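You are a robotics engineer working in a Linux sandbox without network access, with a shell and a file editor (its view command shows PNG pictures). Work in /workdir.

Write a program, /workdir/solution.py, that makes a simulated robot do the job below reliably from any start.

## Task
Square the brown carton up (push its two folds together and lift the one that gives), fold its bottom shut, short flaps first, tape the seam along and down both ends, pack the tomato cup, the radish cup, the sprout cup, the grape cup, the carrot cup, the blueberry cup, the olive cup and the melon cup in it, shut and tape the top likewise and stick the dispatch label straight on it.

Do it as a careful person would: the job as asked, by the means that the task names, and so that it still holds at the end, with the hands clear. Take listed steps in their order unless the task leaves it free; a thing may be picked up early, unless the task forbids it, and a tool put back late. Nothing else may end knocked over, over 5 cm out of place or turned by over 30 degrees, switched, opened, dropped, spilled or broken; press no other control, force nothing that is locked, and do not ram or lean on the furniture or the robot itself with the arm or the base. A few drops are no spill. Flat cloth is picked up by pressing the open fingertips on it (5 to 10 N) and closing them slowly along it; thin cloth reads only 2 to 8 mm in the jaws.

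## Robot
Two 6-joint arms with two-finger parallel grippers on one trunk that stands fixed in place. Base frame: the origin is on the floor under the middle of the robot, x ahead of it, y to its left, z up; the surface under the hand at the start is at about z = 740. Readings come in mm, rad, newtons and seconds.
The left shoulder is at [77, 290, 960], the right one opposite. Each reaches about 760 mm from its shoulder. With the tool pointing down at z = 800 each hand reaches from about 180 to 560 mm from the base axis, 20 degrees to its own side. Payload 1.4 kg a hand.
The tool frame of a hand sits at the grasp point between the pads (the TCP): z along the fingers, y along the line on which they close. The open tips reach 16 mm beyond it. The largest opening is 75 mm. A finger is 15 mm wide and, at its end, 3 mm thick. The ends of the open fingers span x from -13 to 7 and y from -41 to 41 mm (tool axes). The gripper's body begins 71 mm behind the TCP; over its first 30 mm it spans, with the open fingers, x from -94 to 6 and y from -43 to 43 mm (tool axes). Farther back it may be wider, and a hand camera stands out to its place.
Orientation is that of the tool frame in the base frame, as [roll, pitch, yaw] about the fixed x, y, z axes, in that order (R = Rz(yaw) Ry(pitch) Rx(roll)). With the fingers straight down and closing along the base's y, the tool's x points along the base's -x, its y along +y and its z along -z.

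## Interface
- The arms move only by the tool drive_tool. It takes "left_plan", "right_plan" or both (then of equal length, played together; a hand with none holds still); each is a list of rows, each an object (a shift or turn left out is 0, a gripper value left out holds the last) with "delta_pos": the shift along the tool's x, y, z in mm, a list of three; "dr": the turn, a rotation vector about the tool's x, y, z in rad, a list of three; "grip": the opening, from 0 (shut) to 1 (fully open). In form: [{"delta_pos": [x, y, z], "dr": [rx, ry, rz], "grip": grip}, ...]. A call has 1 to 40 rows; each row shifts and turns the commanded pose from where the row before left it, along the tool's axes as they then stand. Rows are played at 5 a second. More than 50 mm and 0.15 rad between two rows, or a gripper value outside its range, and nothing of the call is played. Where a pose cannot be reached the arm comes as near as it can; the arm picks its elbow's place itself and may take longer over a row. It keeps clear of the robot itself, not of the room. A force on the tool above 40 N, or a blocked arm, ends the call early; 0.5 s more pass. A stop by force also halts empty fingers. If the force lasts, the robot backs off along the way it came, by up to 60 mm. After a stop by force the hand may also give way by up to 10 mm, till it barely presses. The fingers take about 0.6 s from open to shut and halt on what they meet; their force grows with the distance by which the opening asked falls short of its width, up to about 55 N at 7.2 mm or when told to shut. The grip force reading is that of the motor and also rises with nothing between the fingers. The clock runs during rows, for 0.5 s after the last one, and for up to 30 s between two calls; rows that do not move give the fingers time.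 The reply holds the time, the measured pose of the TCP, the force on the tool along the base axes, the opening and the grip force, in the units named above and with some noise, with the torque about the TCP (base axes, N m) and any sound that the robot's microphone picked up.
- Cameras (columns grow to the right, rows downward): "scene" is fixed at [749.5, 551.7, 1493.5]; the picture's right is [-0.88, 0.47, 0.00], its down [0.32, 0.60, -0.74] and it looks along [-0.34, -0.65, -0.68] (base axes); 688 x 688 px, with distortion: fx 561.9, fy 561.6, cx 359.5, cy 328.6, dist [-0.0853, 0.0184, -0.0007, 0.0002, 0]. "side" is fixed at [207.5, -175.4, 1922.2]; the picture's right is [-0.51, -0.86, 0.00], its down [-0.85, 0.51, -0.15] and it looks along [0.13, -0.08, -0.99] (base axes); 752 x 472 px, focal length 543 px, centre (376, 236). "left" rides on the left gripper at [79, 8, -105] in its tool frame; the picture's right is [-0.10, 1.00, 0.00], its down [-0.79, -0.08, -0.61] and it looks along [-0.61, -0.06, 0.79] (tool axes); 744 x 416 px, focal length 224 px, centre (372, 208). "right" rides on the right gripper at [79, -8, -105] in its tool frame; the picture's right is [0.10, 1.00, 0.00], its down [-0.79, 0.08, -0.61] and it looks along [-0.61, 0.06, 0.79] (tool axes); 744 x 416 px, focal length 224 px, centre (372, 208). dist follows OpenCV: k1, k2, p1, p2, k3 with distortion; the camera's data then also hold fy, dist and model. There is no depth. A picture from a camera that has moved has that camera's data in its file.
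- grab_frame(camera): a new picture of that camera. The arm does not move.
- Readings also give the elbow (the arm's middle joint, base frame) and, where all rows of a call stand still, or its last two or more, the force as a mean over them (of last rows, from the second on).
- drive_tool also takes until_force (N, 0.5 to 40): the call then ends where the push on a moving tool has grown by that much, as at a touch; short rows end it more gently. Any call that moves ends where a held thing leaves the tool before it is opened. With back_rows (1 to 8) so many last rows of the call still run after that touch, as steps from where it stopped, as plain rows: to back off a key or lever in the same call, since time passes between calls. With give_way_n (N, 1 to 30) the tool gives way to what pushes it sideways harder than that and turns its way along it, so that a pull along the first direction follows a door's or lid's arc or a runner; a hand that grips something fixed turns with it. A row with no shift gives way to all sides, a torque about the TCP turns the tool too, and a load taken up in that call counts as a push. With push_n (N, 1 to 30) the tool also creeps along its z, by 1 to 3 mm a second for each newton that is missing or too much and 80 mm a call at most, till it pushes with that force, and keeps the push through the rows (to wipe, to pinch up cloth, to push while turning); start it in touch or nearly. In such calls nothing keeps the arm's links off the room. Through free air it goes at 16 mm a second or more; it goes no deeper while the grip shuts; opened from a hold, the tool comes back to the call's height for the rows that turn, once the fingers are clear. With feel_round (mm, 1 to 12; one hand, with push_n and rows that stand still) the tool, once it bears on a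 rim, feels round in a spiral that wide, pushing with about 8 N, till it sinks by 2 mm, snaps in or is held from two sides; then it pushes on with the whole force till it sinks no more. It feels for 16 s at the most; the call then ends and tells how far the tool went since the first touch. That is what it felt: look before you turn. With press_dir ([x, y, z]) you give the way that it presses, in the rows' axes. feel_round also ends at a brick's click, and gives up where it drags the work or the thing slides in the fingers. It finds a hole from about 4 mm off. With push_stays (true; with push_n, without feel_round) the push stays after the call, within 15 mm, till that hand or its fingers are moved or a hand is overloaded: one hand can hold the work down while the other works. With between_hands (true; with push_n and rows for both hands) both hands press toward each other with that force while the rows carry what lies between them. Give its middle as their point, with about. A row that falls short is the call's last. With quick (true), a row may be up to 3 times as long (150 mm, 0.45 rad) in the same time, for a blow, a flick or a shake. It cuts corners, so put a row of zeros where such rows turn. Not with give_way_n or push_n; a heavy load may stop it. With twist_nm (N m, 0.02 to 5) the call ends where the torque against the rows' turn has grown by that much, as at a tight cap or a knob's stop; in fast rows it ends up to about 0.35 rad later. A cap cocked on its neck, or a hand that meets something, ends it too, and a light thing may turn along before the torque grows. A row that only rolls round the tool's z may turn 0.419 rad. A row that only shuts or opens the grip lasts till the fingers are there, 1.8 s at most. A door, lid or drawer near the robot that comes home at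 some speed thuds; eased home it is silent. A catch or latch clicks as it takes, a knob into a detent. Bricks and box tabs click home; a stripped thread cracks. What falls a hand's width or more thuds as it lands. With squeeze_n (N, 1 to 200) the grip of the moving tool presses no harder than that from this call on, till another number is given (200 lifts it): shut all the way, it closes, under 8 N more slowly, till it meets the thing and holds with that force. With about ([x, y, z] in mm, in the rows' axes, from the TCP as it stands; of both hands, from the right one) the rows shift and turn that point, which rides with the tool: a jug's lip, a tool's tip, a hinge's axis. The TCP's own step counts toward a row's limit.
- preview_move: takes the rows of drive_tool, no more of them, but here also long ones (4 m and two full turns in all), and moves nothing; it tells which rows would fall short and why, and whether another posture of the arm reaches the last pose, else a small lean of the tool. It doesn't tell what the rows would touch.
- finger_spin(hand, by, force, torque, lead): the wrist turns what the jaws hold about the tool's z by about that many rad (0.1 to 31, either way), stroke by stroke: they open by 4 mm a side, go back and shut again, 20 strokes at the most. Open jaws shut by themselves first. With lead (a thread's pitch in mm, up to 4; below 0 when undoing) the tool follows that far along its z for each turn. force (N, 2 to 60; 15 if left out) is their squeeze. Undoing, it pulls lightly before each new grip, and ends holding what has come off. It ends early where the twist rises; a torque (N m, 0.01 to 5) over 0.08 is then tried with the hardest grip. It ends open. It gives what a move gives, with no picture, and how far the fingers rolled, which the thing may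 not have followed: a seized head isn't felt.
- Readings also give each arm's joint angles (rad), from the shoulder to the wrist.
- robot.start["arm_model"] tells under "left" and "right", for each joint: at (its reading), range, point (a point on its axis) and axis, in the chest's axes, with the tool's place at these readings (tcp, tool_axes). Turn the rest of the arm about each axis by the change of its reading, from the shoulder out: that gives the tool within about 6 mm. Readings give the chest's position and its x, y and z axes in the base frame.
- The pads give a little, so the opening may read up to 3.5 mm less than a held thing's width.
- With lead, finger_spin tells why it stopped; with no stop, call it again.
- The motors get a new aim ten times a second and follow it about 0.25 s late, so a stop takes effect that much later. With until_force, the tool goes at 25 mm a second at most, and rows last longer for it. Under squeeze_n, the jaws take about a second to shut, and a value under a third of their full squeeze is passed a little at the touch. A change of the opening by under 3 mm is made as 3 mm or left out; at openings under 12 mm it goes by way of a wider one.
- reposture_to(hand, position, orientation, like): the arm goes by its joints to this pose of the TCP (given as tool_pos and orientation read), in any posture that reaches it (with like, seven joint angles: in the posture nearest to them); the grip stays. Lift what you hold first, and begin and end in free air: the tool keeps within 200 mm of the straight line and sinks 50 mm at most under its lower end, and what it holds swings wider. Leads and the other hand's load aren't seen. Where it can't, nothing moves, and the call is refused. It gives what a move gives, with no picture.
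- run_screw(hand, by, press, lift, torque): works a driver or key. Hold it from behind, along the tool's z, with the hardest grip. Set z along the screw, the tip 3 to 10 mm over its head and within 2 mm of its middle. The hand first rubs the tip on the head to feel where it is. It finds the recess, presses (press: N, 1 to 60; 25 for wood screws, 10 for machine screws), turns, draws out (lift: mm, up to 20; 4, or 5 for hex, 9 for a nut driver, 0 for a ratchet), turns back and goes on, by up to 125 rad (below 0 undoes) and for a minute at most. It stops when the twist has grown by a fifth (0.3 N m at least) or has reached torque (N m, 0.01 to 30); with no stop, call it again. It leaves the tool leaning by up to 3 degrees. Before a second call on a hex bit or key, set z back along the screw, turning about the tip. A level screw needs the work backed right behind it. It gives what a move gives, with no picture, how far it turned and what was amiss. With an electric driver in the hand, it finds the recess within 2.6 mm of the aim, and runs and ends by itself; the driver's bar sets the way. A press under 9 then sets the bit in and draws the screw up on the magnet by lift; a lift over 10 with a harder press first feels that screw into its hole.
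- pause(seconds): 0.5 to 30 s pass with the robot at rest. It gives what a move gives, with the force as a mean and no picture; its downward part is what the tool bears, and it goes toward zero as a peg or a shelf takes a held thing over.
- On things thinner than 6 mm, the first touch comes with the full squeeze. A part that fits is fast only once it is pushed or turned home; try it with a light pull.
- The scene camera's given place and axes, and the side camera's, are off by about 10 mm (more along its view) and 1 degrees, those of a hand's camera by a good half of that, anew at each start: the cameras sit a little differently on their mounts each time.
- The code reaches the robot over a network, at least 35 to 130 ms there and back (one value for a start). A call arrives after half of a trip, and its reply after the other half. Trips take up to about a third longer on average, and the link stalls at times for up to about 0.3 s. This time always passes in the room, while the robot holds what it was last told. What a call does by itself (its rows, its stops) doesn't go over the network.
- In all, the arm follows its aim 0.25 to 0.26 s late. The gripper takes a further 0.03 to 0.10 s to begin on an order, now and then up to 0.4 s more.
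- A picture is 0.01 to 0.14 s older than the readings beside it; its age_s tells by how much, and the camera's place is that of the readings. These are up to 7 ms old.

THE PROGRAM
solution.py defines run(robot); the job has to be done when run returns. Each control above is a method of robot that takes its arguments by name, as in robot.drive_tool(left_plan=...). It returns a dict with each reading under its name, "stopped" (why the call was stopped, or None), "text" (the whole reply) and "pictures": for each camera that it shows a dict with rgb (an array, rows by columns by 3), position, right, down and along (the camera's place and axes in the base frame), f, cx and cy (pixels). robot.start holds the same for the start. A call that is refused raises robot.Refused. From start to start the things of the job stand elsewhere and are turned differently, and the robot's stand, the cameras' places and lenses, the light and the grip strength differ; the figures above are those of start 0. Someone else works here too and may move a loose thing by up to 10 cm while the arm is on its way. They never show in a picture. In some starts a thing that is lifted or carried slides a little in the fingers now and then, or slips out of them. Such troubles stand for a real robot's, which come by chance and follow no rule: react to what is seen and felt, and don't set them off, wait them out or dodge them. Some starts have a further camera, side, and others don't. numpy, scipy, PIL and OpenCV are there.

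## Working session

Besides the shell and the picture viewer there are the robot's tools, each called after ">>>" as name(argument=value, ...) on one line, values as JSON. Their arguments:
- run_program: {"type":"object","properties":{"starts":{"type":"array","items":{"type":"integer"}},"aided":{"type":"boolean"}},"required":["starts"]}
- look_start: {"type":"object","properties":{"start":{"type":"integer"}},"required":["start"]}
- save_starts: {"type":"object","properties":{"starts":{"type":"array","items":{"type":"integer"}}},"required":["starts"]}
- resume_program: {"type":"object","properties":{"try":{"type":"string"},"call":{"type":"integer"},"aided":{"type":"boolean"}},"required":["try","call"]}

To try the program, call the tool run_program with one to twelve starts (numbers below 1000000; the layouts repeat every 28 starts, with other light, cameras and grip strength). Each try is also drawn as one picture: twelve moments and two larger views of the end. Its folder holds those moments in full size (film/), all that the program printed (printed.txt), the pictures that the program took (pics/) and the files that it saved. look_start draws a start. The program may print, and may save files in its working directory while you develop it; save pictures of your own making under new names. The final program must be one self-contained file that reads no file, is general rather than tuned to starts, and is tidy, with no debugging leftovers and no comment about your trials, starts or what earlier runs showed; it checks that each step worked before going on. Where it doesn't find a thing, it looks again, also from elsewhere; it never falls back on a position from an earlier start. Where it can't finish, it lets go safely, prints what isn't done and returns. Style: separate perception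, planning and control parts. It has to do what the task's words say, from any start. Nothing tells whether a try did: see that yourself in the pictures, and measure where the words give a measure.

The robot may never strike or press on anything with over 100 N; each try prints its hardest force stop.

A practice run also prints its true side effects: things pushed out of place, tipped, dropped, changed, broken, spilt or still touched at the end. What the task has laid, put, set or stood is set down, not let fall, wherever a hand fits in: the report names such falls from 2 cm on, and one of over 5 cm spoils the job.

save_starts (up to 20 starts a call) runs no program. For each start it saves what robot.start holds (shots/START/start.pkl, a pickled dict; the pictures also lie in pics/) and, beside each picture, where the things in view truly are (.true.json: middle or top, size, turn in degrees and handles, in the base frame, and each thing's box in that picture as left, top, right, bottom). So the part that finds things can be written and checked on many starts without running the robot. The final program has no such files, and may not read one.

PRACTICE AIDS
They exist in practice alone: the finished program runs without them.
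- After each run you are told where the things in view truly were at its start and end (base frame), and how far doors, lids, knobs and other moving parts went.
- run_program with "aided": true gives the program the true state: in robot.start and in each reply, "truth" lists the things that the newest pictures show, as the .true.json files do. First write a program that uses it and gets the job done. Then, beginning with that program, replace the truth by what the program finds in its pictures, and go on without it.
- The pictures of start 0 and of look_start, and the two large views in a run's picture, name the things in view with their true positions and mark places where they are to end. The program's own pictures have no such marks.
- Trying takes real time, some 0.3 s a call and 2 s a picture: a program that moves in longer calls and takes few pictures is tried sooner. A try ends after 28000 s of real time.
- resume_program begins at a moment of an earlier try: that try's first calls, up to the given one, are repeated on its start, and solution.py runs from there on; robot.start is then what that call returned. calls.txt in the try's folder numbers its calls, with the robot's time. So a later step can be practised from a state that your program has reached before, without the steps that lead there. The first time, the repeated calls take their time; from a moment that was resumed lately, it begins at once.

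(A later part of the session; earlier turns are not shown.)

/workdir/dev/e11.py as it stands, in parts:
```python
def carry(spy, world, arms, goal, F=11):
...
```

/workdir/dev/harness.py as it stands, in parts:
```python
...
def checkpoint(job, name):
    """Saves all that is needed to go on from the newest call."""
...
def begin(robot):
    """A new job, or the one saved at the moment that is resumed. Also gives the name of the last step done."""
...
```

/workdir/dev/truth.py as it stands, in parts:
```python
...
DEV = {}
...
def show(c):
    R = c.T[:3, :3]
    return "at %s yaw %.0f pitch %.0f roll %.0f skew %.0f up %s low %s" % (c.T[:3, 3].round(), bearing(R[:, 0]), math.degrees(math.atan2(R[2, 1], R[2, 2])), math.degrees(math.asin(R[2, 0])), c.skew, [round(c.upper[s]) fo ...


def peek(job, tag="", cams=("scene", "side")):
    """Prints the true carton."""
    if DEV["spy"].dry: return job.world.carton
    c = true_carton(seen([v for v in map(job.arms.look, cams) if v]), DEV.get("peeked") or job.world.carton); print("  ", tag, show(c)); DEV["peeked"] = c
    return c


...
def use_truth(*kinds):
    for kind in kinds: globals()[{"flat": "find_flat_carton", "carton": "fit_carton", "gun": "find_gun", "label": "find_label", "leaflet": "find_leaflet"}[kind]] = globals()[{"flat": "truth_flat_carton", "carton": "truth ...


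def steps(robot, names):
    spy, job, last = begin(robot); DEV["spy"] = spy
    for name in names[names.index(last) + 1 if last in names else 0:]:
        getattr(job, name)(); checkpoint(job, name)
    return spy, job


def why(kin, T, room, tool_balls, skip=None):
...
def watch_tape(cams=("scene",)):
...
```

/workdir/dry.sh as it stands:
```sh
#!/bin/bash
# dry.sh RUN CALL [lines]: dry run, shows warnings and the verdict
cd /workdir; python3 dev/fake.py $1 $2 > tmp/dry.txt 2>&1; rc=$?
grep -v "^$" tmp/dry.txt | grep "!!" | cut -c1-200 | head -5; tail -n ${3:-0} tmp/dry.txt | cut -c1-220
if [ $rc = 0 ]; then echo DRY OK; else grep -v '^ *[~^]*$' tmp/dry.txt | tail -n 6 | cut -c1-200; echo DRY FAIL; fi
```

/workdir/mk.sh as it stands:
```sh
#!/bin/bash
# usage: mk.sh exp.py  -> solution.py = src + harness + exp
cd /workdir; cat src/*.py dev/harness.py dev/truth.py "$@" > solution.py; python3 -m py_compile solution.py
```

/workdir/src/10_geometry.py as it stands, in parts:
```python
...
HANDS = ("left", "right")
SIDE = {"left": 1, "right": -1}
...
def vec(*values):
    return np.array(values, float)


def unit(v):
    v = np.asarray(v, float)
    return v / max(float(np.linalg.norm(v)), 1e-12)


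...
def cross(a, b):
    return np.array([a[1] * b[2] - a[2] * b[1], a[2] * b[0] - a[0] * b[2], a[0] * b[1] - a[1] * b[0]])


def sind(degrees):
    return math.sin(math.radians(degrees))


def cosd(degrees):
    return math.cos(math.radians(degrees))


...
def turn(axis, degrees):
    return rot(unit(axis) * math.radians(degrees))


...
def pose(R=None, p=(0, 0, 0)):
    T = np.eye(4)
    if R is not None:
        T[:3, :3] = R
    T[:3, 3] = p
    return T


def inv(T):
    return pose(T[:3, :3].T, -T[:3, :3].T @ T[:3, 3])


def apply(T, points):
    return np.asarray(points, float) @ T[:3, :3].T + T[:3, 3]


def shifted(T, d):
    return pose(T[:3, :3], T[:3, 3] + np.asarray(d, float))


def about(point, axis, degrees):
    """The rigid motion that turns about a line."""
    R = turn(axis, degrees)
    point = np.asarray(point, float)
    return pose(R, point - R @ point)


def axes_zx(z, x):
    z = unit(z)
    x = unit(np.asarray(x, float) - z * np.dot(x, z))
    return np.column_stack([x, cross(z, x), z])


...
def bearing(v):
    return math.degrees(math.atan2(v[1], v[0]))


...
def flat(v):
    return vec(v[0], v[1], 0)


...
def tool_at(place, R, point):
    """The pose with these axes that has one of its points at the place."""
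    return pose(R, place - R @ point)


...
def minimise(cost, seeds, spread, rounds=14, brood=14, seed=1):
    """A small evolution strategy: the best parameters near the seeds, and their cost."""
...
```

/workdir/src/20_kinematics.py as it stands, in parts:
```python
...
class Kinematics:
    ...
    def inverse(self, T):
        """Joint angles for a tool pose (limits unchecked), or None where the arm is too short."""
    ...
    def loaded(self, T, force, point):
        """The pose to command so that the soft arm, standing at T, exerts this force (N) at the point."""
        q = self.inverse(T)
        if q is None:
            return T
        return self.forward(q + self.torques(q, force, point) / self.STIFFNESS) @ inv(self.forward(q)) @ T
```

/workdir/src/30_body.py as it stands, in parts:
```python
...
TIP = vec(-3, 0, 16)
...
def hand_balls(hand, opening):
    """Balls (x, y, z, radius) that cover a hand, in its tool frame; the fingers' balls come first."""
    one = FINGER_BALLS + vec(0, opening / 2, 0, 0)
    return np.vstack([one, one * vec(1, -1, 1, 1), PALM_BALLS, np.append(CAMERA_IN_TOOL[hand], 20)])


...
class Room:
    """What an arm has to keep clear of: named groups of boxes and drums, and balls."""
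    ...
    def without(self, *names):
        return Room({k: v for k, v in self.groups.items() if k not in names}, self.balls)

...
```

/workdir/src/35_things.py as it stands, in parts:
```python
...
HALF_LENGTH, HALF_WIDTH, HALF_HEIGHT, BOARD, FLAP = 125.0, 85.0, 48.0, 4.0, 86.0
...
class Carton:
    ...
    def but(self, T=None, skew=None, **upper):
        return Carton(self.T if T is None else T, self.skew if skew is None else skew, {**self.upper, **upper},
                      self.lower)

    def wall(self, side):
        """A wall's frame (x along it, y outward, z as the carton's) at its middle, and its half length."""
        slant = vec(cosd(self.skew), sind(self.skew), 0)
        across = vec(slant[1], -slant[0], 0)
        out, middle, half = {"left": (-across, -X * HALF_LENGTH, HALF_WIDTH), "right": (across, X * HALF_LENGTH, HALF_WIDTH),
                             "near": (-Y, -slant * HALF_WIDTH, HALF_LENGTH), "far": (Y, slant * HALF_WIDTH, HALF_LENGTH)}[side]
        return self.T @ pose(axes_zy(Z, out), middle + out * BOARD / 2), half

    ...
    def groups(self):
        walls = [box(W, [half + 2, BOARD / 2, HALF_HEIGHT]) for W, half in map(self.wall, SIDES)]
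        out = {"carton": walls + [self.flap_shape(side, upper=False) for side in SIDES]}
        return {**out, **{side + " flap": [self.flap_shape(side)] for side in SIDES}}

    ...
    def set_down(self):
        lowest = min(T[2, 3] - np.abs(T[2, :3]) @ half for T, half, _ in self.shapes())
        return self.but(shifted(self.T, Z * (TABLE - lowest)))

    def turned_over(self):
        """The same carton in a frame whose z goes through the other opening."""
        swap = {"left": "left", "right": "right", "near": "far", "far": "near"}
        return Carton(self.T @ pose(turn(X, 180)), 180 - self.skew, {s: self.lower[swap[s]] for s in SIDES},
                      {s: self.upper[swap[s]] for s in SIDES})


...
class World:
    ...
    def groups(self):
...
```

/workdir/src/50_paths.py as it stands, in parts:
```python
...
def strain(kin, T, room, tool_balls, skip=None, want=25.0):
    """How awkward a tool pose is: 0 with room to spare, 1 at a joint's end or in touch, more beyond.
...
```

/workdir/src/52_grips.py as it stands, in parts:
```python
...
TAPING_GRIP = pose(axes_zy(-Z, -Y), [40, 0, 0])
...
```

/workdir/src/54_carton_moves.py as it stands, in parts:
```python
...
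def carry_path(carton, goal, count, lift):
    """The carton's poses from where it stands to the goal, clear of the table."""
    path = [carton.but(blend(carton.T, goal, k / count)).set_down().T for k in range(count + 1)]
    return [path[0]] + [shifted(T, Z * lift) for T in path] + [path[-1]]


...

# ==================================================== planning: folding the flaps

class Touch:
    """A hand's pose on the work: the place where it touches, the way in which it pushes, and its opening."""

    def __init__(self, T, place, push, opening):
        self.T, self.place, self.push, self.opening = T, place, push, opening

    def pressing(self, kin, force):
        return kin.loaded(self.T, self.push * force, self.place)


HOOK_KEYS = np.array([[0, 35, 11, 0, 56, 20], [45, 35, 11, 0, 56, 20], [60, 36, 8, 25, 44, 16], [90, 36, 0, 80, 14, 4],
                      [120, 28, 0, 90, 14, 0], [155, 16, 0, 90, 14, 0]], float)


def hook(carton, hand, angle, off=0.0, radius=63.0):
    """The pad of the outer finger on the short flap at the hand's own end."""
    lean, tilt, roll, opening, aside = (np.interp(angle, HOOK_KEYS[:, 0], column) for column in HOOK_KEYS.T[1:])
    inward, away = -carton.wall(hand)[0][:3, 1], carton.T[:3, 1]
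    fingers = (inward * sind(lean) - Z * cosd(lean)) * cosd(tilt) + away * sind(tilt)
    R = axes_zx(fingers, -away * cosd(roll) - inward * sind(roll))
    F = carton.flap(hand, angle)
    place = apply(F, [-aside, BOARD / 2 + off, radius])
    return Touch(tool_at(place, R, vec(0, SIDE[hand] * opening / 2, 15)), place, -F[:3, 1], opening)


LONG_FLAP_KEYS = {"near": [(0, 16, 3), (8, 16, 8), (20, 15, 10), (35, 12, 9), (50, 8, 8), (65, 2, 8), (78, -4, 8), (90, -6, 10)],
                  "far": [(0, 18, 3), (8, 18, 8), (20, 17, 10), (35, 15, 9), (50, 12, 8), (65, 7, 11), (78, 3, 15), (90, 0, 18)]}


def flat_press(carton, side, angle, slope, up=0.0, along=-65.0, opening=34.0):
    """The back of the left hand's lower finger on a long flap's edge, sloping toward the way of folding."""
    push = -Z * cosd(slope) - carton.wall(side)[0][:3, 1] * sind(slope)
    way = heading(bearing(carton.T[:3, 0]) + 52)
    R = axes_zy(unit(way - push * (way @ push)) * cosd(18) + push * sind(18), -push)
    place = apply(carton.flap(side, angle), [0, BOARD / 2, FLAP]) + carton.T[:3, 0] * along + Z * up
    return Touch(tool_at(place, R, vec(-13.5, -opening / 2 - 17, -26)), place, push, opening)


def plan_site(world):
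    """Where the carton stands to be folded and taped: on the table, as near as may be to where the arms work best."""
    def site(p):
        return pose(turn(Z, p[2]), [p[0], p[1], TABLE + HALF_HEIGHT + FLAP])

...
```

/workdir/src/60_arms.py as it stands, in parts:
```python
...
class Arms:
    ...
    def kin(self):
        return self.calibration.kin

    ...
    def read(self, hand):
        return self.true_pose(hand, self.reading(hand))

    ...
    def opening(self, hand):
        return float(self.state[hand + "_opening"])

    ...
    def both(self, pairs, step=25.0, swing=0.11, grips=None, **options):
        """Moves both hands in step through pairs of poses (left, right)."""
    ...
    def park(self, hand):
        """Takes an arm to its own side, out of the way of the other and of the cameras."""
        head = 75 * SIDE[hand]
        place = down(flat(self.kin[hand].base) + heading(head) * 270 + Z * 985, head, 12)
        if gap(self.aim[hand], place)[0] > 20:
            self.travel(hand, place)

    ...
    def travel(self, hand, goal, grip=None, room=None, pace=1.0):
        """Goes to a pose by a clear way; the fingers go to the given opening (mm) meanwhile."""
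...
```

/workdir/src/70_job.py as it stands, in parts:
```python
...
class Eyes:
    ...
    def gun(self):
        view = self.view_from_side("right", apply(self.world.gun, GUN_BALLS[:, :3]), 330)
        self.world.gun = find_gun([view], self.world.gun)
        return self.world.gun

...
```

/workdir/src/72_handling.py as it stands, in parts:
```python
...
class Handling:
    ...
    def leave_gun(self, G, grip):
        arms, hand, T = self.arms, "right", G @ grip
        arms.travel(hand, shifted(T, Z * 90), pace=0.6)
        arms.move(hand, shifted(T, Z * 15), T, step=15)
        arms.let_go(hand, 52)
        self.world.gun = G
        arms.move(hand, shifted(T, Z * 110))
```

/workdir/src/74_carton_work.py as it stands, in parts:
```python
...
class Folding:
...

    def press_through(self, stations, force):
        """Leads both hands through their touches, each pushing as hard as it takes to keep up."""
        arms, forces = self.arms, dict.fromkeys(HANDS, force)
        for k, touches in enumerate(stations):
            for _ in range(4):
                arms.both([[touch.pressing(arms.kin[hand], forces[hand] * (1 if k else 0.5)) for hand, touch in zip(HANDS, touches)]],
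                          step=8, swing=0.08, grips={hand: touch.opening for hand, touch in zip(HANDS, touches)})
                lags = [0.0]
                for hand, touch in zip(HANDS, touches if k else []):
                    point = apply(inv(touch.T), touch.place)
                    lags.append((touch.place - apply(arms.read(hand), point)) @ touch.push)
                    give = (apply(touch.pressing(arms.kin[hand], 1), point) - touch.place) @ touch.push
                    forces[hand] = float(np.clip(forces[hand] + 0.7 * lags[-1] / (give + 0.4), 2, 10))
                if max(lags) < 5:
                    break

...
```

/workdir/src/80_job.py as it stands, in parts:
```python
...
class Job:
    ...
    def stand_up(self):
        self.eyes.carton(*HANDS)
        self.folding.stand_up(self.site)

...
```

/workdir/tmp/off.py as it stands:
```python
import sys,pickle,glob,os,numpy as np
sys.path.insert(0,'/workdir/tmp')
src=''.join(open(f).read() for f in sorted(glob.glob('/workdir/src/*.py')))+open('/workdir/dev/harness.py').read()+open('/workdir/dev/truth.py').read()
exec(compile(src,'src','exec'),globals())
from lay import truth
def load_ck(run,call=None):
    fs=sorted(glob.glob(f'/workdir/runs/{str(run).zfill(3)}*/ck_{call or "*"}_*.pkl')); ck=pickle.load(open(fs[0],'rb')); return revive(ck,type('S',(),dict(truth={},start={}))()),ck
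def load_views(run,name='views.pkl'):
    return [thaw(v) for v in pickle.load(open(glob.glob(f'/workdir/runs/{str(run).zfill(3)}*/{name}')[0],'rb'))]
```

View /workdir/tmp/m.png

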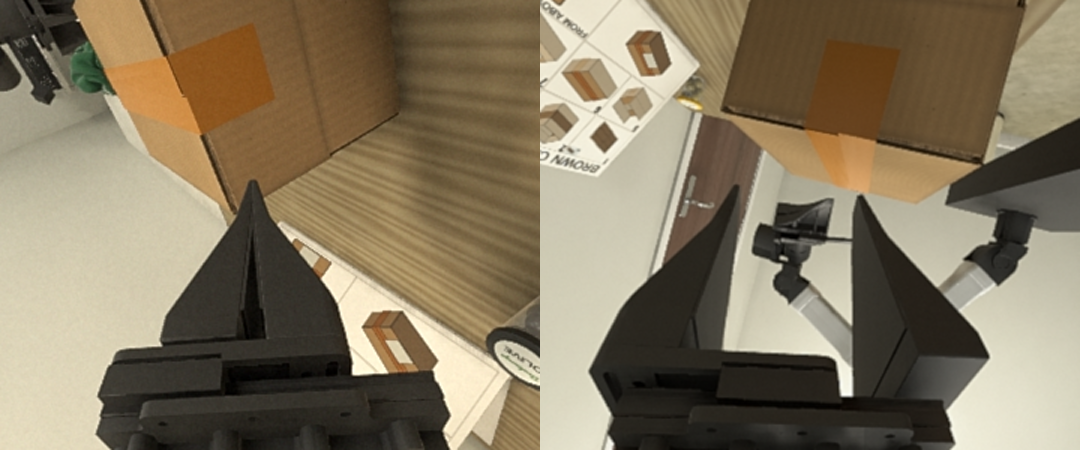

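```bash
cd /workdir && sed -n 76,170p src/50_paths.py
```

```text
    def shorten(self, path):
        for _ in range(40 if len(path) > 2 else 0):
            if len(path) < 3:
                break
            i, j = sorted(self.random.choice(len(path) - 1, 2, replace=False))
            a = path[i] + (path[i + 1] - path[i]) * self.random.random()
            b = path[j] + (path[j + 1] - path[j]) * self.random.random()
            if self.open_between(path[i], path[j + 1]):
                path = path[:i + 1] + path[j + 1:]
            elif self.open_between(a, b):
                path = path[:i + 1] + [a, b] + path[j + 1:]
        return path


def strain(kin, T, room, tool_balls, skip=None, want=25.0):
    """How awkward a tool pose is: 0 with room to spare, 1 at a joint's end or in touch, more beyond.
    The balls that `skip` picks may touch. Also gives the arm's balls."""
    q = kin.inverse(T)
    if q is None:
        return 6 + norm(T[:3, 3] - kin.base) / 200, None
    balls = arm_balls(kin, q, tool_balls)
    tested = balls if skip is None else np.delete(balls, skip, 0)
    return max(0.0, 1 - kin.margin(q) / 0.35, 1 - room.clearance(tested) / want), balls


def camera_mount(hand):
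    return pose(axes_zx([-0.61, -0.06 * SIDE[hand], 0.79], [-0.10 * SIDE[hand], 1, 0]), CAMERA_IN_TOOL[hand])


def in_sight(camera, points, balls):
    """Which points a hand's camera has well inside its picture, with none of the balls in between."""
    local = apply(inv(camera), points)
    u, v = (local[:, :2] / np.maximum(local[:, 2:], 20)).T
    apart = np.linalg.norm(balls[:, :3] - camera[:3, 3], axis=1) > 50
    return (np.abs(u) < 1.4) & (np.abs(v) < 0.78) & ~screened(camera[:3, 3], points, balls[apart] + vec(0, 0, 0, 4))


def plan_survey(kin, hand, room, tool_balls, lids, count, done, seed=0):
    """Postures, as unlike each other and those `done` as may be, from which the hand's camera sees the lids."""
    random, mount, least = np.random.default_rng(seed), camera_mount(hand), min(len(lids), 4)
    candidates = []
    for attempt in range(6000):
        middle = lids[random.integers(len(lids))] * 0.4 + lids.mean(0) * 0.6
        rise = random.uniform(35, 85)
        eye = middle + (heading(random.uniform(0, 360)) * cosd(rise) + Z * sind(rise)) * random.uniform(190, 520)
        R = axes_zx(middle - eye, heading(random.uniform(0, 360))) @ turn(X, -random.uniform(10, 32)) \
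            @ turn(Y, random.uniform(-35, 35))
        q = kin.inverse(pose(R, eye) @ inv(mount))
        if kin.margin(q) < 0.2 or q[2] > 2.45 or kin.weight_on(q)[1] < 2:
            continue
        balls = arm_balls(kin, q, tool_balls)
        rays = lids - eye
        sharp = (rays @ R[:, 2]) * np.linalg.norm(rays, axis=1) / np.maximum(-rays[:, 2], 1) < 720
        seen = int((in_sight(pose(R, eye), lids, balls) & sharp).sum())
        if seen >= least - attempt // 2500 and seen and room.clearance(balls) > 55:
            candidates.append((q, seen))
            if len(candidates) >= 25 * count:
                break
    chosen = []
    while candidates and len(chosen) < count:
        taken = np.array(done + chosen or [kin.q0])
        best = max(range(len(candidates)),
                   key=lambda k: np.linalg.norm(taken - candidates[k][0], axis=1).min() * math.sqrt(candidates[k][1]))
        chosen.append(candidates.pop(best)[0])
    return chosen


def plan_view(kin, hand, room, tool_balls, points, eye, near=None, seed=1):
    """A tool pose from which the hand's camera, about at `eye`, has the points in the free part of its picture."""
    points, mount = np.atleast_2d(points), camera_mount(hand)
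    span = norm(eye - points.mean(0))

    def cost(q):
        balls = arm_balls(kin, q, tool_balls)
        camera = kin.forward(q) @ mount
        local = apply(inv(camera), points)
        u, v = (local[:, :2] / np.maximum(local[:, 2:], 20)).T
        outside = max(0, np.abs(u).max() - 1.3) + max(0, v.max() + 0.1) + max(0, -0.8 - v.min())
        tight = max(0, 1 - kin.margin(q) / 0.25) + 2 * max(0, 1 - room.clearance(balls) / 45)
        away = 0 if near is None else 0.04 * norm(q - near)
        return 3 * outside + 2 * tight + norm(camera[:3, 3] - eye) / span + 0.1 * abs(u.mean()) + away

    seeds = [kin.q0] + ([] if near is None else [near])
    look = unit(points.mean(0) - eye)
    for roll in range(0, 360, 30):
        R = turn(look, roll) @ axes_zx(look, cross(look, vec(0.3, 0.5, 0.8))) @ turn(X, -25)
        q = kin.inverse(pose(R, eye) @ inv(mount))
        if q is not None:
            seeds.append(np.clip(q, kin.low + 0.2, kin.high - 0.2))
    q, _ = minimise(cost, seeds, [0.2] * 6, rounds=30, seed=seed)
    return kin.forward(q)
```

```bash
cd /workdir && python - <<'E'
p='src/54_carton_moves.py'; s=open(p).read()
s=s.replace('''# ==================================================== planning: folding the flaps

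class Touch:
    """A hand's pose on the work: the place where it touches, the way in which it pushes, and its opening."""

    def __init__(self, T, place, push, opening):
        self.T, self.place, self.push, self.opening = T, place, push, opening

    def pressing(self, kin, force):
        return kin.loaded(self.T, self.push * force, self.place)

''','''class Touch:
    """A hand's pose on the work: the place where it touches, the way in which it pushes, and its opening."""

    def __init__(self, T, place, push, opening):
        self.T, self.place, self.push, self.opening = T, place, push, opening

    def pressing(self, kin, force):
        return kin.loaded(self.T, self.push * force, self.place)

    def off(self, distance):
        return shifted(self.T, -self.push * distance)


def end_pinch(C, hand, way, lean, across, up):
    """Both fingertips on the hand's own end wall of a carton at C. The fingers lean from the wall's normal toward
    the far side, or by `way` degrees below it."""
    inward, aside = X * SIDE[hand], Y * cosd(way) - Z * sind(way)
    place = vec(0, across, up) - inward * (HALF_LENGTH + BOARD)
    T = tool_at(place, axes_zx(inward * cosd(lean) + aside * sind(lean), -aside), TIP)
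    return Touch(C @ T, apply(C, place), C[:3, :3] @ inward, 44.0)


def plan_carry(kins, carton, room, goal):
    """The touches by which both hands, with the carton between them, take it to the goal."""
    def trouble(p, path=carry_path(carton, goal, 3, 12)):
        values = []
        for hand in HANDS:
            touches = [end_pinch(C, hand, *p) for C in path]
            poses = [touch.T for touch in touches] + [touches[0].off(40), touches[-1].off(40)]
            values += [strain(kins[hand], T, room, hand_balls(hand, 44))[0] for T in poses]
        reach = abs(p[3]) + 22 * abs(cosd(p[0])) - 30
        return max(values) + 0.2 * np.mean(values) + max(0, abs(p[1] - 20) - 5, reach, abs(p[2]) - 35) / 4 + abs(p[2]) / 200

    seeds = [(way, 22, 0, 0) for way in range(-45, 136, 15)]
    p, value = minimise(trouble, seeds, (12, 3, 10, 5))
    return value, [[end_pinch(C, hand, *p) for hand in HANDS] for C in carry_path(carton, goal, 6, 12)]


# ==================================================== planning: folding the flaps
''')
s=s.replace("folding the flaps\n\n\nHOOK","folding the flaps\n\nHOOK")
open(p,'w').write(s)
p='src/74_carton_work.py'; s=open(p).read()
s=s.replace('''    def press_through(''','''    def carry(self, goal):
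        """Takes the carton between both hands to the goal."""
        arms, carton = self.arms, self.world.carton
        value, stations = plan_carry(arms.kin, carton, Room(self.world.groups()).without(*carton.groups()), goal)
        print("carry", value, apply(inv(carton.T), stations[0][0].place), carton.T[:3, :3].T @ stations[0][0].T[:3, 2])
        for hand, touch in zip(HANDS, stations[0]):
            arms.travel(hand, touch.off(40), grip=touch.opening)
        arms.both([[touch.off(8) for touch in stations[0]]], step=12)
        pressed = [[touch.pressing(arms.kin[hand], 8) for hand, touch in zip(HANDS, touches)] for touches in stations]
        arms.both(pressed[:1], step=4)
        arms.both(pressed[1:], step=10, swing=0.07)
        arms.both([[touch.off(distance) for touch in stations[-1]] for distance in (3, 40)], step=10)
        self.world.carton = carton.but(goal).set_down()

    def press_through(''')
open(p,'w').write(s)
p='src/80_job.py'; s=open(p).read()
s+='''        self.arms.park("left")
        self.handling.leave_gun(self.gun_rest, TAPING_GRIP)

    def lay_down(self):
        self.eyes.carton(*HANDS)
        self.folding.carry(self.site @ pose(turn(X, -90), Y * 40))
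        self.world.carton = self.world.carton.turned_over()

    def turn_up(self):
        self.stand_up()
'''
open(p,'w').write(s)
E
cat > dev/x4.py <<'E'

def run(robot):
    use_truth("flat", "carton", "gun", "label", "leaflet"); watch_tape()
    spy, job = steps(robot, ["taped", "lay_down", "turn_up"])
    peek(job)
E
./mk.sh dev/x4.py && ./dry.sh 79 266 8
```

```text
    self.folding.carry(self.site @ pose(turn(X, -90), Y * 40))
    ~~~~~~~~~~~~~~~~~~^^^^^^^^^^^^^^^^^^^^^^^^^^^^^^^^^^^^^^^^
  File "solution.py", line 1643, in carry
    arms.travel(hand, touch.off(40), grip=touch.opening)
    ~~~~~~~~~~~^^^^^^^^^^^^^^^^^^^^^^^^^^^^^^^^^^^^^^^^^
  File "solution.py", line 1381, in travel
    raise Trouble("a pose is out of the %s arm's reach" % hand)
sol.Trouble: a pose is out of the left arm's reach
    self.folding.carry(self.site @ pose(turn(X, -90), Y * 40))
  File "solution.py", line 1643, in carry
    arms.travel(hand, touch.off(40), grip=touch.opening)
  File "solution.py", line 1381, in travel
    raise Trouble("a pose is out of the %s arm's reach" % hand)
sol.Trouble: a pose is out of the left arm's reach
DRY FAIL
```

```bash
cd /workdir && cat > tmp/p1.py <<'E'
exec(open('/workdir/tmp/off.py').read())
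job,ck=load_ck(79,266); c=job.world.carton; kins=job.arms.kin
room=Room(job.world.groups()).without(*c.groups())
print(show(c)); print(np.degrees(kins['left'].low).round(),np.degrees(kins['left'].high).round())
for dy in (0,80):
  goal=shifted(job.site@pose(turn(X,-90),Y*40),Y*dy); c0=c.but(shifted(c.T,Y*dy))
  for way in (-30,0,20,45):
    for h in HANDS:
        print(dy,way,h,[why(kins[h],end_pinch(C,h,way,24,0,0).T,room,hand_balls(h,44)) for C in carry_path(c0,goal,2,12)[1:-1]], np.degrees(kins[h].inverse(end_pinch(c0.T,h,way,24,0,0).T)).round())
E
python tmp/p1.py
```

```text
at [390. -73. 874.] yaw -87 pitch 0 roll -0 skew 92 up [97, 93, 90, 89] low [1, 0, 2, 0]
[-148.  -88.   22.  -88.    2. -118.] [173. 118. 175.  88. 178. 118.]
0 -30 left ['j3 -0.87 tomato/b29 44', 'j3 0.11 robot/b44 88', 'j5 0.11 table/b10 31'] [  13.   63.  143. -139.   40.   80.]
0 -30 right ['j3 -1.66 gun/b36 -49', 'j4 0.06 gun/b21 56', 'j4 0.29 gun/b25 -12'] [ -17.   74.  113. -184.    9.  147.]
0 0 left ['j3 -0.44 tomato/b29 62', 'j5 0.16 tomato/b24 87', 'j5 0.02 table/b10 44'] [  14.   51.  150. -116.   41.   93.]
0 0 right ['j3 -0.15 gun/b27 40', 'j4 0.21 gun/b21 44', 'j4 0.42 gun/b25 -4'] [-18.  49. 141. -99.   1.  87.]
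0 20 left ['j3 -0.08 tomato/b24 68', 'j5 0.05 tomato/b24 88', 'j5 0.00 table/b21 34'] [ 14.  42. 152. -96.  40. 102.]
0 20 right ['j4 0.08 gun/b21 32', 'j4 0.31 gun/b21 43', 'j3 0.20 gun/b24 -5'] [-17.  34. 131.  -4.   6.  36.]
0 45 left ['j5 0.11 tomato/b24 69', 'j5 -0.05 robot/b44 89', 'j5 0.06 table/b21 30'] [ 13.  32. 150. -68.  38. 112.]
0 45 right ['j4 0.22 gun/b21 23', 'j3 0.30 gun/b21 51', 'j3 -0.14 gun/b34 -13'] [-17.  36. 120.  29.  15.  36.]
80 -30 left ['j3 -1.11 tomato/b22 37', 'j3 0.24 tomato/b10 57', 'j4 0.38 tomato/b24 -7'] [  -4.   67.  141. -153.   24.   94.]
80 -30 right ['j3 -1.04 gun/b36 2', 'j4 0.27 robot/b44 79', 'j4 0.32 table/b21 31'] [  -3.   66.  133. -149.   17.   98.]
80 0 left ['j3 -0.47 tomato/b10 36', 'j4 0.39 tomato/b10 44', 'j4 0.40 tomato/b24 -5'] [  -4.   52.  152. -117.   24.   93.]
80 0 right ['j3 -0.28 gun/b29 51', 'j4 0.29 robot/b44 80', 'j4 0.35 table/b21 44'] [  -3.   50.  144. -106.   16.   90.]
80 20 left ['j3 0.10 tomato/b10 23', 'j4 0.39 tomato/b10 46', 'j4 0.41 tomato/b10 5'] [ -4.  39. 154. -86.  24.  92.]
80 20 right ['j4 0.26 gun/b29 63', 'j4 0.31 robot/b44 79', 'j4 0.36 gun/b34 31'] [ -3.  38. 145. -70.  17.  85.]
80 45 left ['j4 0.38 tomato/b10 18', 'j4 0.41 tomato/b10 59', 'j3 0.15 grape/b34 -10'] [ -4.  27. 149. -44.  24.  91.]
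80 45 right ['j4 0.29 gun/b25 75', 'j4 0.34 robot/b44 79', 'j3 0.11 gun/b34 13'] [ -2.  30. 137. -25.  18.  80.]
```

```bash
cd /workdir && python - <<'E'
p='src/54_carton_moves.py'; s=open(p).read()
a=s.index("def end_pinch("); b=s.index("# ==================================================== planning: folding the flaps")
s=s[:a]+'''def end_pinch(carton, hand, place, way, lean):
    """The shut fingers' end at a place on the hand's own end wall. They lean from the wall's normal toward the far
    side, or by `way` degrees below it."""
    inward = unit(flat(carton.T[:3, 0])) * SIDE[hand]
    aside = cross(Z, inward) * SIDE[hand] * cosd(way) - Z * sind(way)
    place = place - inward * (HALF_LENGTH + BOARD)
    return Touch(tool_at(place, axes_zx(inward * cosd(lean) + aside * sind(lean), -aside), TIP), place, inward, 0.0)


PIVOT = vec(0, -60, -24)


def plan_lay_down(kins, carton, room, goal):
    """The touches by which both hands lift the standing carton beside its middle, so that it swings over between
    their tips, and lay it at the goal."""
    start, end = apply(carton.T, PIVOT), apply(carton.but(goal).set_down().T, PIVOT)
    away = unit(flat(goal[:3, 2]))
    stations = [(carton, start), (carton, start + Z * 45), (carton.but(goal), end - away * 85 + Z * 42),
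                (carton.but(goal), end - away * 70 + Z * 28), (carton.but(goal), end - away * 35 + Z * 18), (carton.but(goal), end)]

    def touches(hand, p):
        return [end_pinch(body, hand, place, *p) for body, place in stations]

    def trouble(hand, p):
        path = touches(hand, p)
        poses = [path[0].off(40), path[0].T, path[2].T, path[-1].T, path[-1].off(40)]
        return max(strain(kins[hand], T, room, hand_balls(hand, 0))[0] for T in poses) + max(0, abs(p[1] - 22) - 6) / 4 + p[1] / 300

    plans = {hand: minimise(lambda p: trouble(hand, p), [(way, 25) for way in range(0, 91, 15)], (12, 3), rounds=8) for hand in HANDS}
    print(plans)
    return list(zip(*(touches(hand, plans[hand][0]) for hand in HANDS)))


'''+s[b:]
open(p,'w').write(s)
p='src/74_carton_work.py'; s=open(p).read()
a=s.index("    def carry(self"); b=s.index("    def press_through(")
s=s[:a]+'''    def lay_down(self, goal):
        """Takes the standing carton between both hands and lays it on its far wall."""
        arms, carton = self.arms, self.world.carton
        stations = plan_lay_down(arms.kin, carton, Room(self.world.groups()).without(*carton.groups()), goal)
        for hand, touch in zip(HANDS, stations[0]):
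            arms.travel(hand, touch.off(40), grip=0)
        arms.both([[touch.off(8) for touch in stations[0]]], step=12)
        pressed = [[touch.pressing(arms.kin[hand], 5) for hand, touch in zip(HANDS, touches)] for touches in stations]
        arms.both(pressed[:1], step=4)
        for pair in pressed[1:]:
            arms.both([pair], step=6)
            DEV["peek"]()
        arms.both([[touch.off(distance) for touch in stations[-1]] for distance in (3, 40)], step=10)
        self.world.carton = carton.but(goal).set_down().turned_over()

'''+s[b:]
open(p,'w').write(s)
p='src/80_job.py'; s=open(p).read()
s=s.replace('''        self.folding.carry(self.site @ pose(turn(X, -90), Y * 40))
        self.world.carton = self.world.carton.turned_over()
''','''        self.folding.lay_down(self.site @ pose(turn(X, -90), Y * 40))
''')
open(p,'w').write(s)
E
cat > dev/x4.py <<'E'

def run(robot):
    use_truth("flat", "carton", "gun", "label", "leaflet"); watch_tape()
    spy, job, last = begin(robot); DEV["spy"] = spy; DEV["peek"] = lambda: peek(job)
    job.lay_down(); checkpoint(job, "lay_down")
    peek(job)
E
./mk.sh dev/x4.py && ./dry.sh 79 266 8
```

```text
    self.folding.lay_down(self.site @ pose(turn(X, -90), Y * 40))
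    ~~~~~~~~~~~~~~~~~~~~~^^^^^^^^^^^^^^^^^^^^^^^^^^^^^^^^^^^^^^^^
  File "solution.py", line 1650, in lay_down
    arms.travel(hand, touch.off(40), grip=0)
    ~~~~~~~~~~~^^^^^^^^^^^^^^^^^^^^^^^^^^^^^
  File "solution.py", line 1393, in travel
    raise Trouble("something is in the %s arm's way" % hand)
sol.Trouble: something is in the right arm's way
    self.folding.lay_down(self.site @ pose(turn(X, -90), Y * 40))
  File "solution.py", line 1650, in lay_down
    arms.travel(hand, touch.off(40), grip=0)
  File "solution.py", line 1393, in travel
    raise Trouble("something is in the %s arm's way" % hand)
sol.Trouble: something is in the right arm's way
DRY FAIL
```

```bash
cd /workdir && cat > tmp/p1.py <<'E'
exec(open('/workdir/tmp/off.py').read())
job,ck=load_ck(79,266); c=job.world.carton; kins=job.arms.kin
room=Room(job.world.groups())
print(job.world.gun[:3,3], bearing(job.world.gun[:3,0]))
goal=job.site@pose(turn(X,-90),Y*40)
plan_lay_down(kins,c,room.without(*c.groups()),goal)
P=apply(c.T,PIVOT)
for way in (0,30,45,60,90):
    for h in HANDS:
        t=end_pinch(c,h,P,way,25); t2=end_pinch(c,h,P+vec(70,0,40),way,25)
        print(way,h,[why(kins[h],T,room.without(*c.groups()),hand_balls(h,0)) for T in (t.T,t.off(40),t2.T)], np.degrees(kins[h].inverse(t.T)).round())
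E
python tmp/p1.py
```

```text
[ 287.4 -461.9  769. ] 31.630459204541427
{'left': (array([47.4, 27.8]), np.float64(0.9650357517750717)), 'right': (array([45.5, 28. ]), np.float64(1.157019730218746))}
0 left ['j3 -0.88 robot/b36 36', 'j3 -0.95 robot/b36 31', 'j3 -0.39 tomato/b29 64'] [  19.   66.  159. -138.   47.   93.]
0 right ['j4 -0.07 gun/b34 -13', 'j3 -0.07 gun/b34 -30', 'j3 -0.10 gun/b27 44'] [-22.  43. 131.  32.  -2. -28.]
30 left ['j3 -0.36 robot/b36 44', 'j3 -0.31 robot/b36 40', 'j3 0.17 tomato/b24 72'] [  18.   49.  163. -108.   45.  108.]
30 right ['j4 0.15 gun/b25 -5', 'j4 0.21 gun/b25 -5', 'j4 0.15 gun/b25 37'] [-22.  35. 135.  19.  11.  16.]
45 left ['j3 -0.04 table/b24 55', 'j3 0.09 tomato/b25 52', 'j5 0.11 tomato/b24 73'] [ 18.  40. 163. -90.  43. 115.]
45 right ['j4 0.25 gun/b25 -5', 'j4 0.31 gun/b25 -6', 'j4 0.24 gun/b25 35'] [-21.  35. 132.  28.  16.  24.]
60 left ['j5 -0.05 table/b10 53', 'j5 0.15 tomato/b25 46', 'j5 0.02 tomato/b24 75'] [ 17.  33. 161. -72.  39. 121.]
60 right ['j4 0.34 gun/b25 -1', 'j4 0.41 gun/b21 -8', 'j4 0.32 gun/b25 36'] [-21.  36. 128.  37.  22.  32.]
90 left ['j5 -0.22 table/b10 55', 'j5 0.08 tomato/b25 43', 'j5 -0.12 tomato/b25 78'] [ 15.  27. 153. -37.  31. 131.]
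90 right ['j4 0.50 gun/b10 3', 'j3 0.39 gun/b21 -6', 'j3 0.35 gun/b21 36'] [-19.  41. 119.  56.  31.  48.]
```

```bash
cd /workdir && python - <<'E'
p='src/54_carton_moves.py'; s=open(p).read()
a=s.index("def end_pinch("); b=s.index("# ==================================================== planning: folding the flaps")
s=s[:a]+'''def end_pinch(C, hand, pivot, way, lean, twist):
    """The shut fingers' end on the hand's own end wall, on a line through the pivot. They lean from the wall's normal
    toward the far side, or by `way` degrees below it."""
    inward = unit(flat(C[:3, 0])) * SIDE[hand]
    aside = cross(Z, inward) * SIDE[hand] * cosd(way) - Z * sind(way)
    place = apply(C, pivot) - inward * (HALF_LENGTH + BOARD)
    R = axes_zx(inward * cosd(lean) + aside * sind(lean), -aside) @ turn(Z, twist)
    return Touch(tool_at(place, R, TIP), place, inward, 0.0)


def plan_lay_down(kins, carton, room, goal):
    """The touches by which both hands lift the standing carton beside its middle, so that it swings over between
    their tips, and lay it at the goal."""
    last = carton.but(goal).set_down().T
    tilted = [last @ about([0, HALF_WIDTH + BOARD, -HALF_HEIGHT - FLAP], X, angle) for angle in (45, 30, 15, 0)]
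    path = [carton.T, shifted(carton.T, Z * 35), shifted(tilted[0], Z * 8), *tilted]

    def touches(p):
        return [[end_pinch(C, hand, [0, *p[:2]], *p[2 + 3 * k:5 + 3 * k]) for k, hand in enumerate(HANDS)] for C in path]

    def trouble(p):
        stations, values = touches(p), []
        for k, hand in enumerate(HANDS):
            first, top, end = (stations[n][k] for n in (0, 2, -1))
            values.append(max(strain(kins[hand], T, room, hand_balls(hand, 0))[0]
                              for T in (first.off(30), first.T, top.T, end.T, end.off(30))))
        beyond = np.maximum(0, np.abs(p - [-48, 0, 45, 22, 0, 45, 22, 0]) - [14, 26, 90, 6, 35, 90, 6, 35]).sum()
        return max(values) + 0.3 * min(values) + beyond / 4 + (p[0] + p[1]) / 300

    seeds = [(-45, up, way, 26, twist, way, 26, -twist) for up in (0, 20) for way in (30, 55, 80) for twist in (-25, 0, 25)]
    p, value = minimise(trouble, seeds, (5, 8, 10, 2, 10, 10, 2, 10), rounds=24)
    print("lay", p, value)
    return touches(p)


'''+s[b:]
open(p,'w').write(s)
p='src/74_carton_work.py'; s=open(p).read()
s=s.replace("touch.off(40), grip=0","touch.off(30), grip=0").replace("for distance in (3, 40)","for distance in (3, 30)")
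open(p,'w').write(s)
E
./mk.sh dev/x4.py && ./dry.sh 79 266 8
```

```text
lay [-54.1 -12.   83.4  26.6  32.5  74.   27.9 -34.1] -0.2204846943956688
== lay_down done: call 283, t 554
DRY OK
```

>>> resume_program(try="079_start11", call=266, aided=true)

```text
start 11: the program ran to its end; ended at 561 s after 31 calls; force stops 0; side effects: cup carton left bottom is still touched; cup carton back bottom is still touched; picture: runs/080_start11/film.png
truly, at the start (base frame, mm): brown carton middle [435.0, 65.0, 742.0], turned -90.0 degrees; tomato cup middle [408.0, 251.0, 770.0], turned 72.0 degrees; brown carton inside top [393.0, 65.0, 828.0], turned -90.0 degrees; radish cup middle [323.0, -532.0, 770.0], turned 174.0 degrees; sprout cup middle [404.0, 373.0, 770.0], turned 97.0 degrees; grape cup middle [504.0, 273.0, 770.0], turned 157.0 degrees; carrot cup middle [660.0, 352.0, 770.0], turned 110.0 degrees; blueberry cup middle [569.0, 384.0, 770.0], turned 164.0 degrees; olive cup middle [620.0, 210.0, 770.0], turned -94.0 degrees; melon cup middle [778.0, 278.0, 770.0], turned -145.0 degrees; dispatch label middle [510.0, -475.0, 815.0], turned -90.0 degrees; brown carton back bottom flap middle [344.0, -105.0, 752.0], turned to 0.0 degrees (shut 90.0, open 0.0); brown carton front bottom flap middle [344.0, 65.0, 742.0], turned to 0.0 degrees (shut 90.0, open 0.0); brown carton left bottom flap middle [348.0, 105.0, 749.0], turned to 0.0 degrees (shut 90.0, open 0.0); brown carton back wall middle [435.0, -105.0, 752.0], turned to 178.0 degrees (shut 90.0, open 0.0); brown carton left wall middle [435.0, 105.0, 749.0], turned to 2.0 degrees (shut 90.0, open 0.0)
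truly, at the end (base frame, mm): brown carton middle [329.0, -48.0, 891.0], turned -94.0 degrees; tomato cup middle [399.0, 275.0, 770.0], turned 77.0 degrees; brown carton inside top [416.0, -48.0, 931.0], turned -94.0 degrees; radish cup middle [323.0, -532.0, 770.0], turned 174.0 degrees; sprout cup middle [404.0, 373.0, 770.0], turned 97.0 degrees; grape cup middle [497.0, 301.0, 770.0], turned 159.0 degrees; carrot cup middle [660.0, 352.0, 770.0], turned 110.0 degrees; blueberry cup middle [569.0, 384.0, 770.0], turned 164.0 degrees; olive cup middle [620.0, 210.0, 770.0], turned -94.0 degrees; melon cup middle [778.0, 278.0, 770.0], turned -145.0 degrees; dispatch label middle [510.0, -475.0, 815.0], turned -90.0 degrees; brown carton left bottom flap middle [424.0, 38.0, 912.0], turned to 100.9 degrees (shut 90.0, open 0.0); brown carton left wall middle [424.0, 74.0, 870.0], turned to 92.1 degrees (shut 90.0, open 0.0); brown carton right wall middle [407.0, -176.0, 908.0], turned to 92.1 degrees (shut 90.0, open 0.0); brown carton right top flap middle [404.0, -189.0, 822.0], turned to 0.0 degrees (shut 90.0, open 0.0); brown carton right bottom flap middle [409.0, -127.0, 943.0], turned to 92.7 degrees (shut 90.0, open 0.0)
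truly, parts that move: brown carton back bottom flap turns from 90 (shut) to 0 (open) degrees: 0 at the start, 0 to 90.3 on the way, 90.3 at the end; brown carton front bottom flap turns from 90 (shut) to 0 (open) degrees: 0 at the start, 0 to 90.3 on the way, 90.3 at the end; brown carton left bottom flap turns from 90 (shut) to 0 (open) degrees: 0 at the start, 0 to 100.9 on the way, 100.9 at the end; brown carton back wall turns from 90 (shut) to 0 (open) degrees: 178 at the start, 178 to 178 on the way, 178 at the end; brown carton left wall turns from 90 (shut) to 0 (open) degrees: 2 at the start, 2 to 92.1 on the way, 92.1 at the end; brown carton left top flap turns from 90 (shut) to 0 (open) degrees: 1 at the start, 1 to 1 on the way, 1 at the end; brown carton right wall turns from 90 (shut) to 0 (open) degrees: 92.1 at the start, 92.1 to 92.1 on the way, 92.1 at the end; brown carton right bottom flap turns from 90 (shut) to 0 (open) degrees: 93 at the start, 92.7 to 93 on the way, 92.7 at the end
   carton at [390. -73. 874.] yaw -87 pitch -0 roll -0 skew 92 up [97, 93, 90, 90] low [1, 0, 2, 0]
lay [-57.9 -10.3  91.4  26.9  31.7  76.7  27.4 -34.8] -0.22746738306810196
    at [390. -72. 874.] yaw -88 pitch 0 roll 0 skew 92 up [97, 93, 90, 90] low [1, 0, 2, 0]
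    at [388. -74. 874.] yaw -88 pitch 0 roll -0 skew 92 up [97, 93, 90, 90] low [1, 0, 2, 0]
    at [388. -74. 874.] yaw -88 pitch 0 roll -0 skew 92 up [97, 93, 90, 90] low [1, 0, 2, 0]
    at [388. -74. 874.] yaw -88 pitch 0 roll -0 skew 92 up [97, 93, 90, 90] low [1, 0, 2, 0]
    at [390. -74. 874.] yaw -89 pitch 0 roll -0 skew 92 up [97, 93, 90, 90] low [1, 0, 2, 0]
    at [422. -76. 872.] yaw -90 pitch -1 roll 0 skew 92 up [97, 93, 90, 90] low [1, 0, 2, 0]
== lay_down done: call 295, t 561
    at [415. -51. 889.] yaw -94 pitch -1 roll 9 skew 92 up [101, 93, 90, 90] low [1, 0, 2, 0]
```

```bash
cd /workdir && grep -v look runs/080_start11/trace.txt | tail -12 | cut -c1-200; python mont.py 80 scene 3 1.6 -6: 330,200,600,440
```

```text
269 530.7 hand_view:1438   R[ 265 -214 1116] e[-2 -2  1] a1 F[1 0 2] o51.8 
273 535.5 lay_down:1652    L[322  96 873] e[ 1  0 -1] a1 F[0 1 2] o0.0 
274 541.7 lay_down:1652    R[ 335 -250  872] e[-2 -2  0] a1 F[-2  2  2] o0.0 
275 542.7 lay_down:1653    L[321  74 875] e[-1  0  1] a1 F[1 1 2] o0.0 R[ 334 -228  872] e[-2 -2 -1] a0 F[ 4 -3 -3] o0.0 
276 544.1 lay_down:1655    L[321  66 875] e[-2  2 -1] a1 F[-1  7  3] o0.0 R[ 334 -219  873] e[ 0 -4 -4] a2 F[ 1 -8 -3] o0.0 
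277 545.9 lay_down:1657    L[321  65 907] e[-1  2 -4] a1 F[-1  5 -3] o0.0 R[ 335 -219  907] e[ 0 -4 -5] a2 F[ 1 -7 -3] o0.0 
280 549.0 lay_down:1657    L[287  60 950] e[-1  0 -1] a0 F[-1  1  0] o0.0 R[ 286 -221  952] e[ 0 -1 -1] a0 F[ 2 -1 -1] o0.0 
283 550.4 lay_down:1657    L[286  61 942] e[-1  0 -2] a0 F[0 1 2] o0.0 R[ 284 -220  946] e[-1 -1  1] a0 F[0 1 2] o0.0 
286 553.1 lay_down:1657    L[337  60 939] e[-1  0 -2] a0 F[-4 -1  1] o0.0 R[ 332 -221  942] e[-3 -2  0] a0 F[-3  2  1] o0.0 
289 555.9 lay_down:1657    L[383  58 932] e[-2 -1  6] a2 F[-6 -3  4] o0.0 R[ 380 -220  927] e[-2 -2  0] a1 F[-5  4  2] o0.0 
292 558.6 lay_down:1657    L[419  56 926] e[-8 -2 27] a8 F[-7  0 11] o0.0 R[ 423 -220  898] e[-2 -2 -1] a1 F[-5  2  2] o0.0 
295 560.6 lay_down:1659    L[421  89 924] e[-7 -3 27] a8 F[-7  1 11] o0.0 R[ 425 -253  897] e[-1 -1  2] a0 F[-5  4  0] o0.0 
runs/080_start11 6 (768, 1296, 3)
```

View /workdir/tmp/m.png

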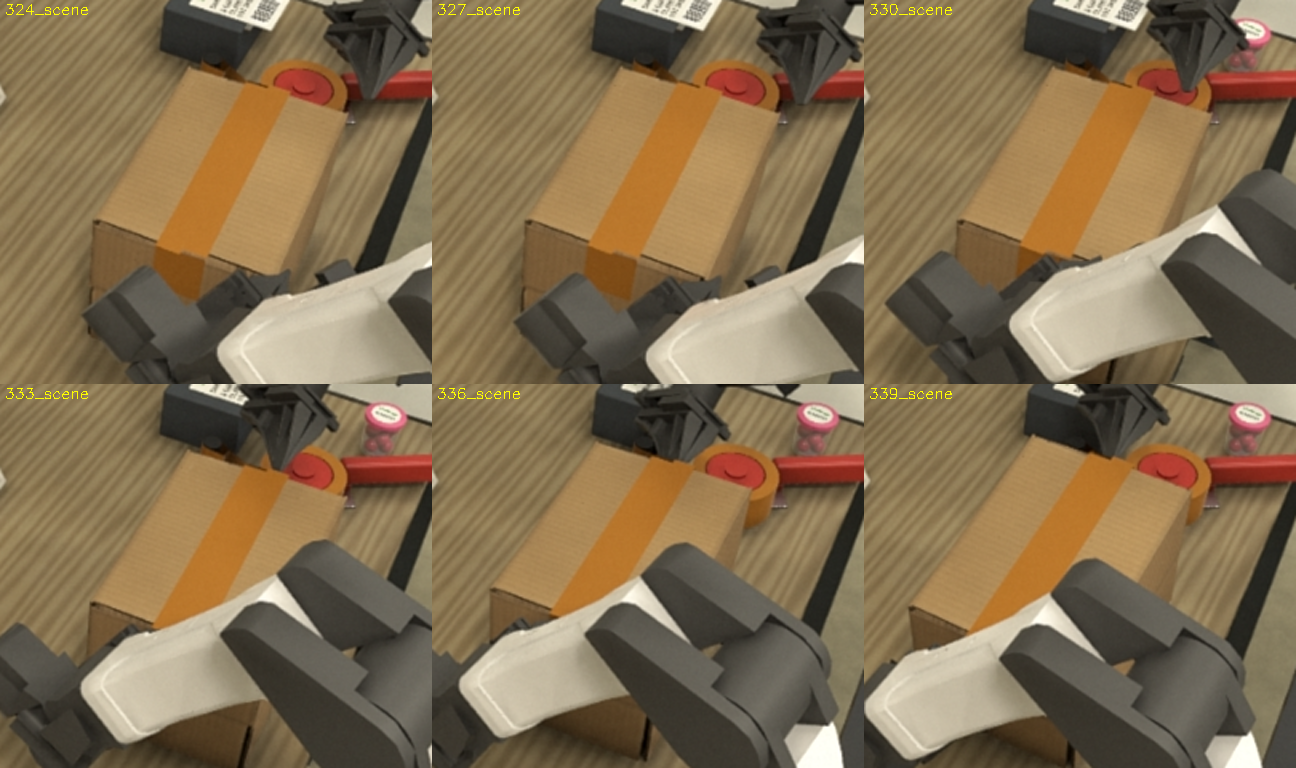

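```bash
cd /workdir && cat > tmp/p1.py <<'E'
exec(open('/workdir/tmp/off.py').read())
job,ck=load_ck(79,266); c=job.world.carton; kins=job.arms.kin
room=Room(job.world.groups()).without(*c.groups())
for x,y,yaw in ((390,-73,-87),(400,-80,-90),(400,-40,-90),(430,-80,-90),(400,-80,-80),(400,-80,-100),(370,-80,-90)):
  C=pose(turn(Z,yaw),[x,y,874]); out=[]
  for h in HANDS:
    best=[]
    for way in range(0,121,8):
      for lean in (14,21,28):
        v=max(strain(kins[h],end_pinch(shifted(C,d),h,[0,-45,15],way,lean,0).T,room,hand_balls(h,0))[0] for d in ([0,0,0],[-30,0,60],[100,0,0]))
        best.append((round(v,2),way,lean))
    out.append(sorted(best)[:2])
  print(x,y,yaw,out)
E
python tmp/p1.py
```

```text
390 -73 -87 [[(0.74, 40, 28), (0.78, 40, 21)], [(0.0, 64, 28), (0.0, 72, 28)]]
400 -80 -90 [[(0.54, 32, 28), (0.6, 40, 28)], [(0.0, 64, 28), (0.0, 72, 28)]]
400 -40 -90 [[(0.24, 40, 21), (0.26, 48, 28)], [(0.0, 64, 28), (0.0, 72, 28)]]
430 -80 -90 [[(0.38, 32, 28), (0.43, 32, 21)], [(0.0, 64, 28), (0.0, 72, 28)]]
400 -80 -80 [[(1.1, 40, 28), (1.28, 40, 21)], [(0.0, 56, 28), (0.13, 64, 28)]]
400 -80 -100 [[(0.0, 32, 28), (0.0, 40, 28)], [(0.0, 64, 28), (0.0, 72, 28)]]
370 -80 -90 [[(0.68, 40, 28), (0.73, 40, 21)], [(0.0, 64, 28), (0.0, 72, 28)]]
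```

```bash
cd /workdir && python - <<'E'
p='src/54_carton_moves.py'; s=open(p).read()
s=s.replace("def end_pinch(C, hand, pivot, way, lean, twist):","def end_pinch(C, hand, pivot, way, lean):").replace(" @ turn(Z, twist)\n    return Touch(tool_at(place, R, TIP), place, inward","\n    return Touch(tool_at(place, R, TIP), place, inward")
s=s.replace("*p[2 + 3 * k:5 + 3 * k]","*p[2 + 2 * k:4 + 2 * k]").replace("np.abs(p - [-48, 0, 45, 22, 0, 45, 22, 0]) - [14, 26, 90, 6, 35, 90, 6, 35]","np.abs(p - [-50, 0, 45, 20, 45, 20]) - [12, 24, 90, 5, 90, 5]")
s=s.replace("seeds = [(-45, up, way, 26, twist, way, 26, -twist) for up in (0, 20) for way in (30, 55, 80) for twist in (-25, 0, 25)]","seeds = [(-45, up, left, 23, right, 23) for up in (0, 20) for left in (25, 45, 65) for right in (45, 70)]").replace("(5, 8, 10, 2, 10, 10, 2, 10), rounds=24","(5, 8, 10, 2, 10, 2), rounds=16")
open(p,'w').write(s)
p='src/74_carton_work.py'; s=open(p).read()
s=s.replace("touch.pressing(arms.kin[hand], 5) for hand, touch in zip(HANDS, touches)] for touches in stations","touch.pressing(arms.kin[hand], 6) for hand, touch in zip(HANDS, touches)] for touches in stations")
open(p,'w').write(s)
E
./mk.sh dev/x4.py && ./dry.sh 79 266 8
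```

```text
lay [-53.7  22.3  37.5  24.5  72.5  24.6] 0.5538471701727631
== lay_down done: call 283, t 555
DRY OK
```

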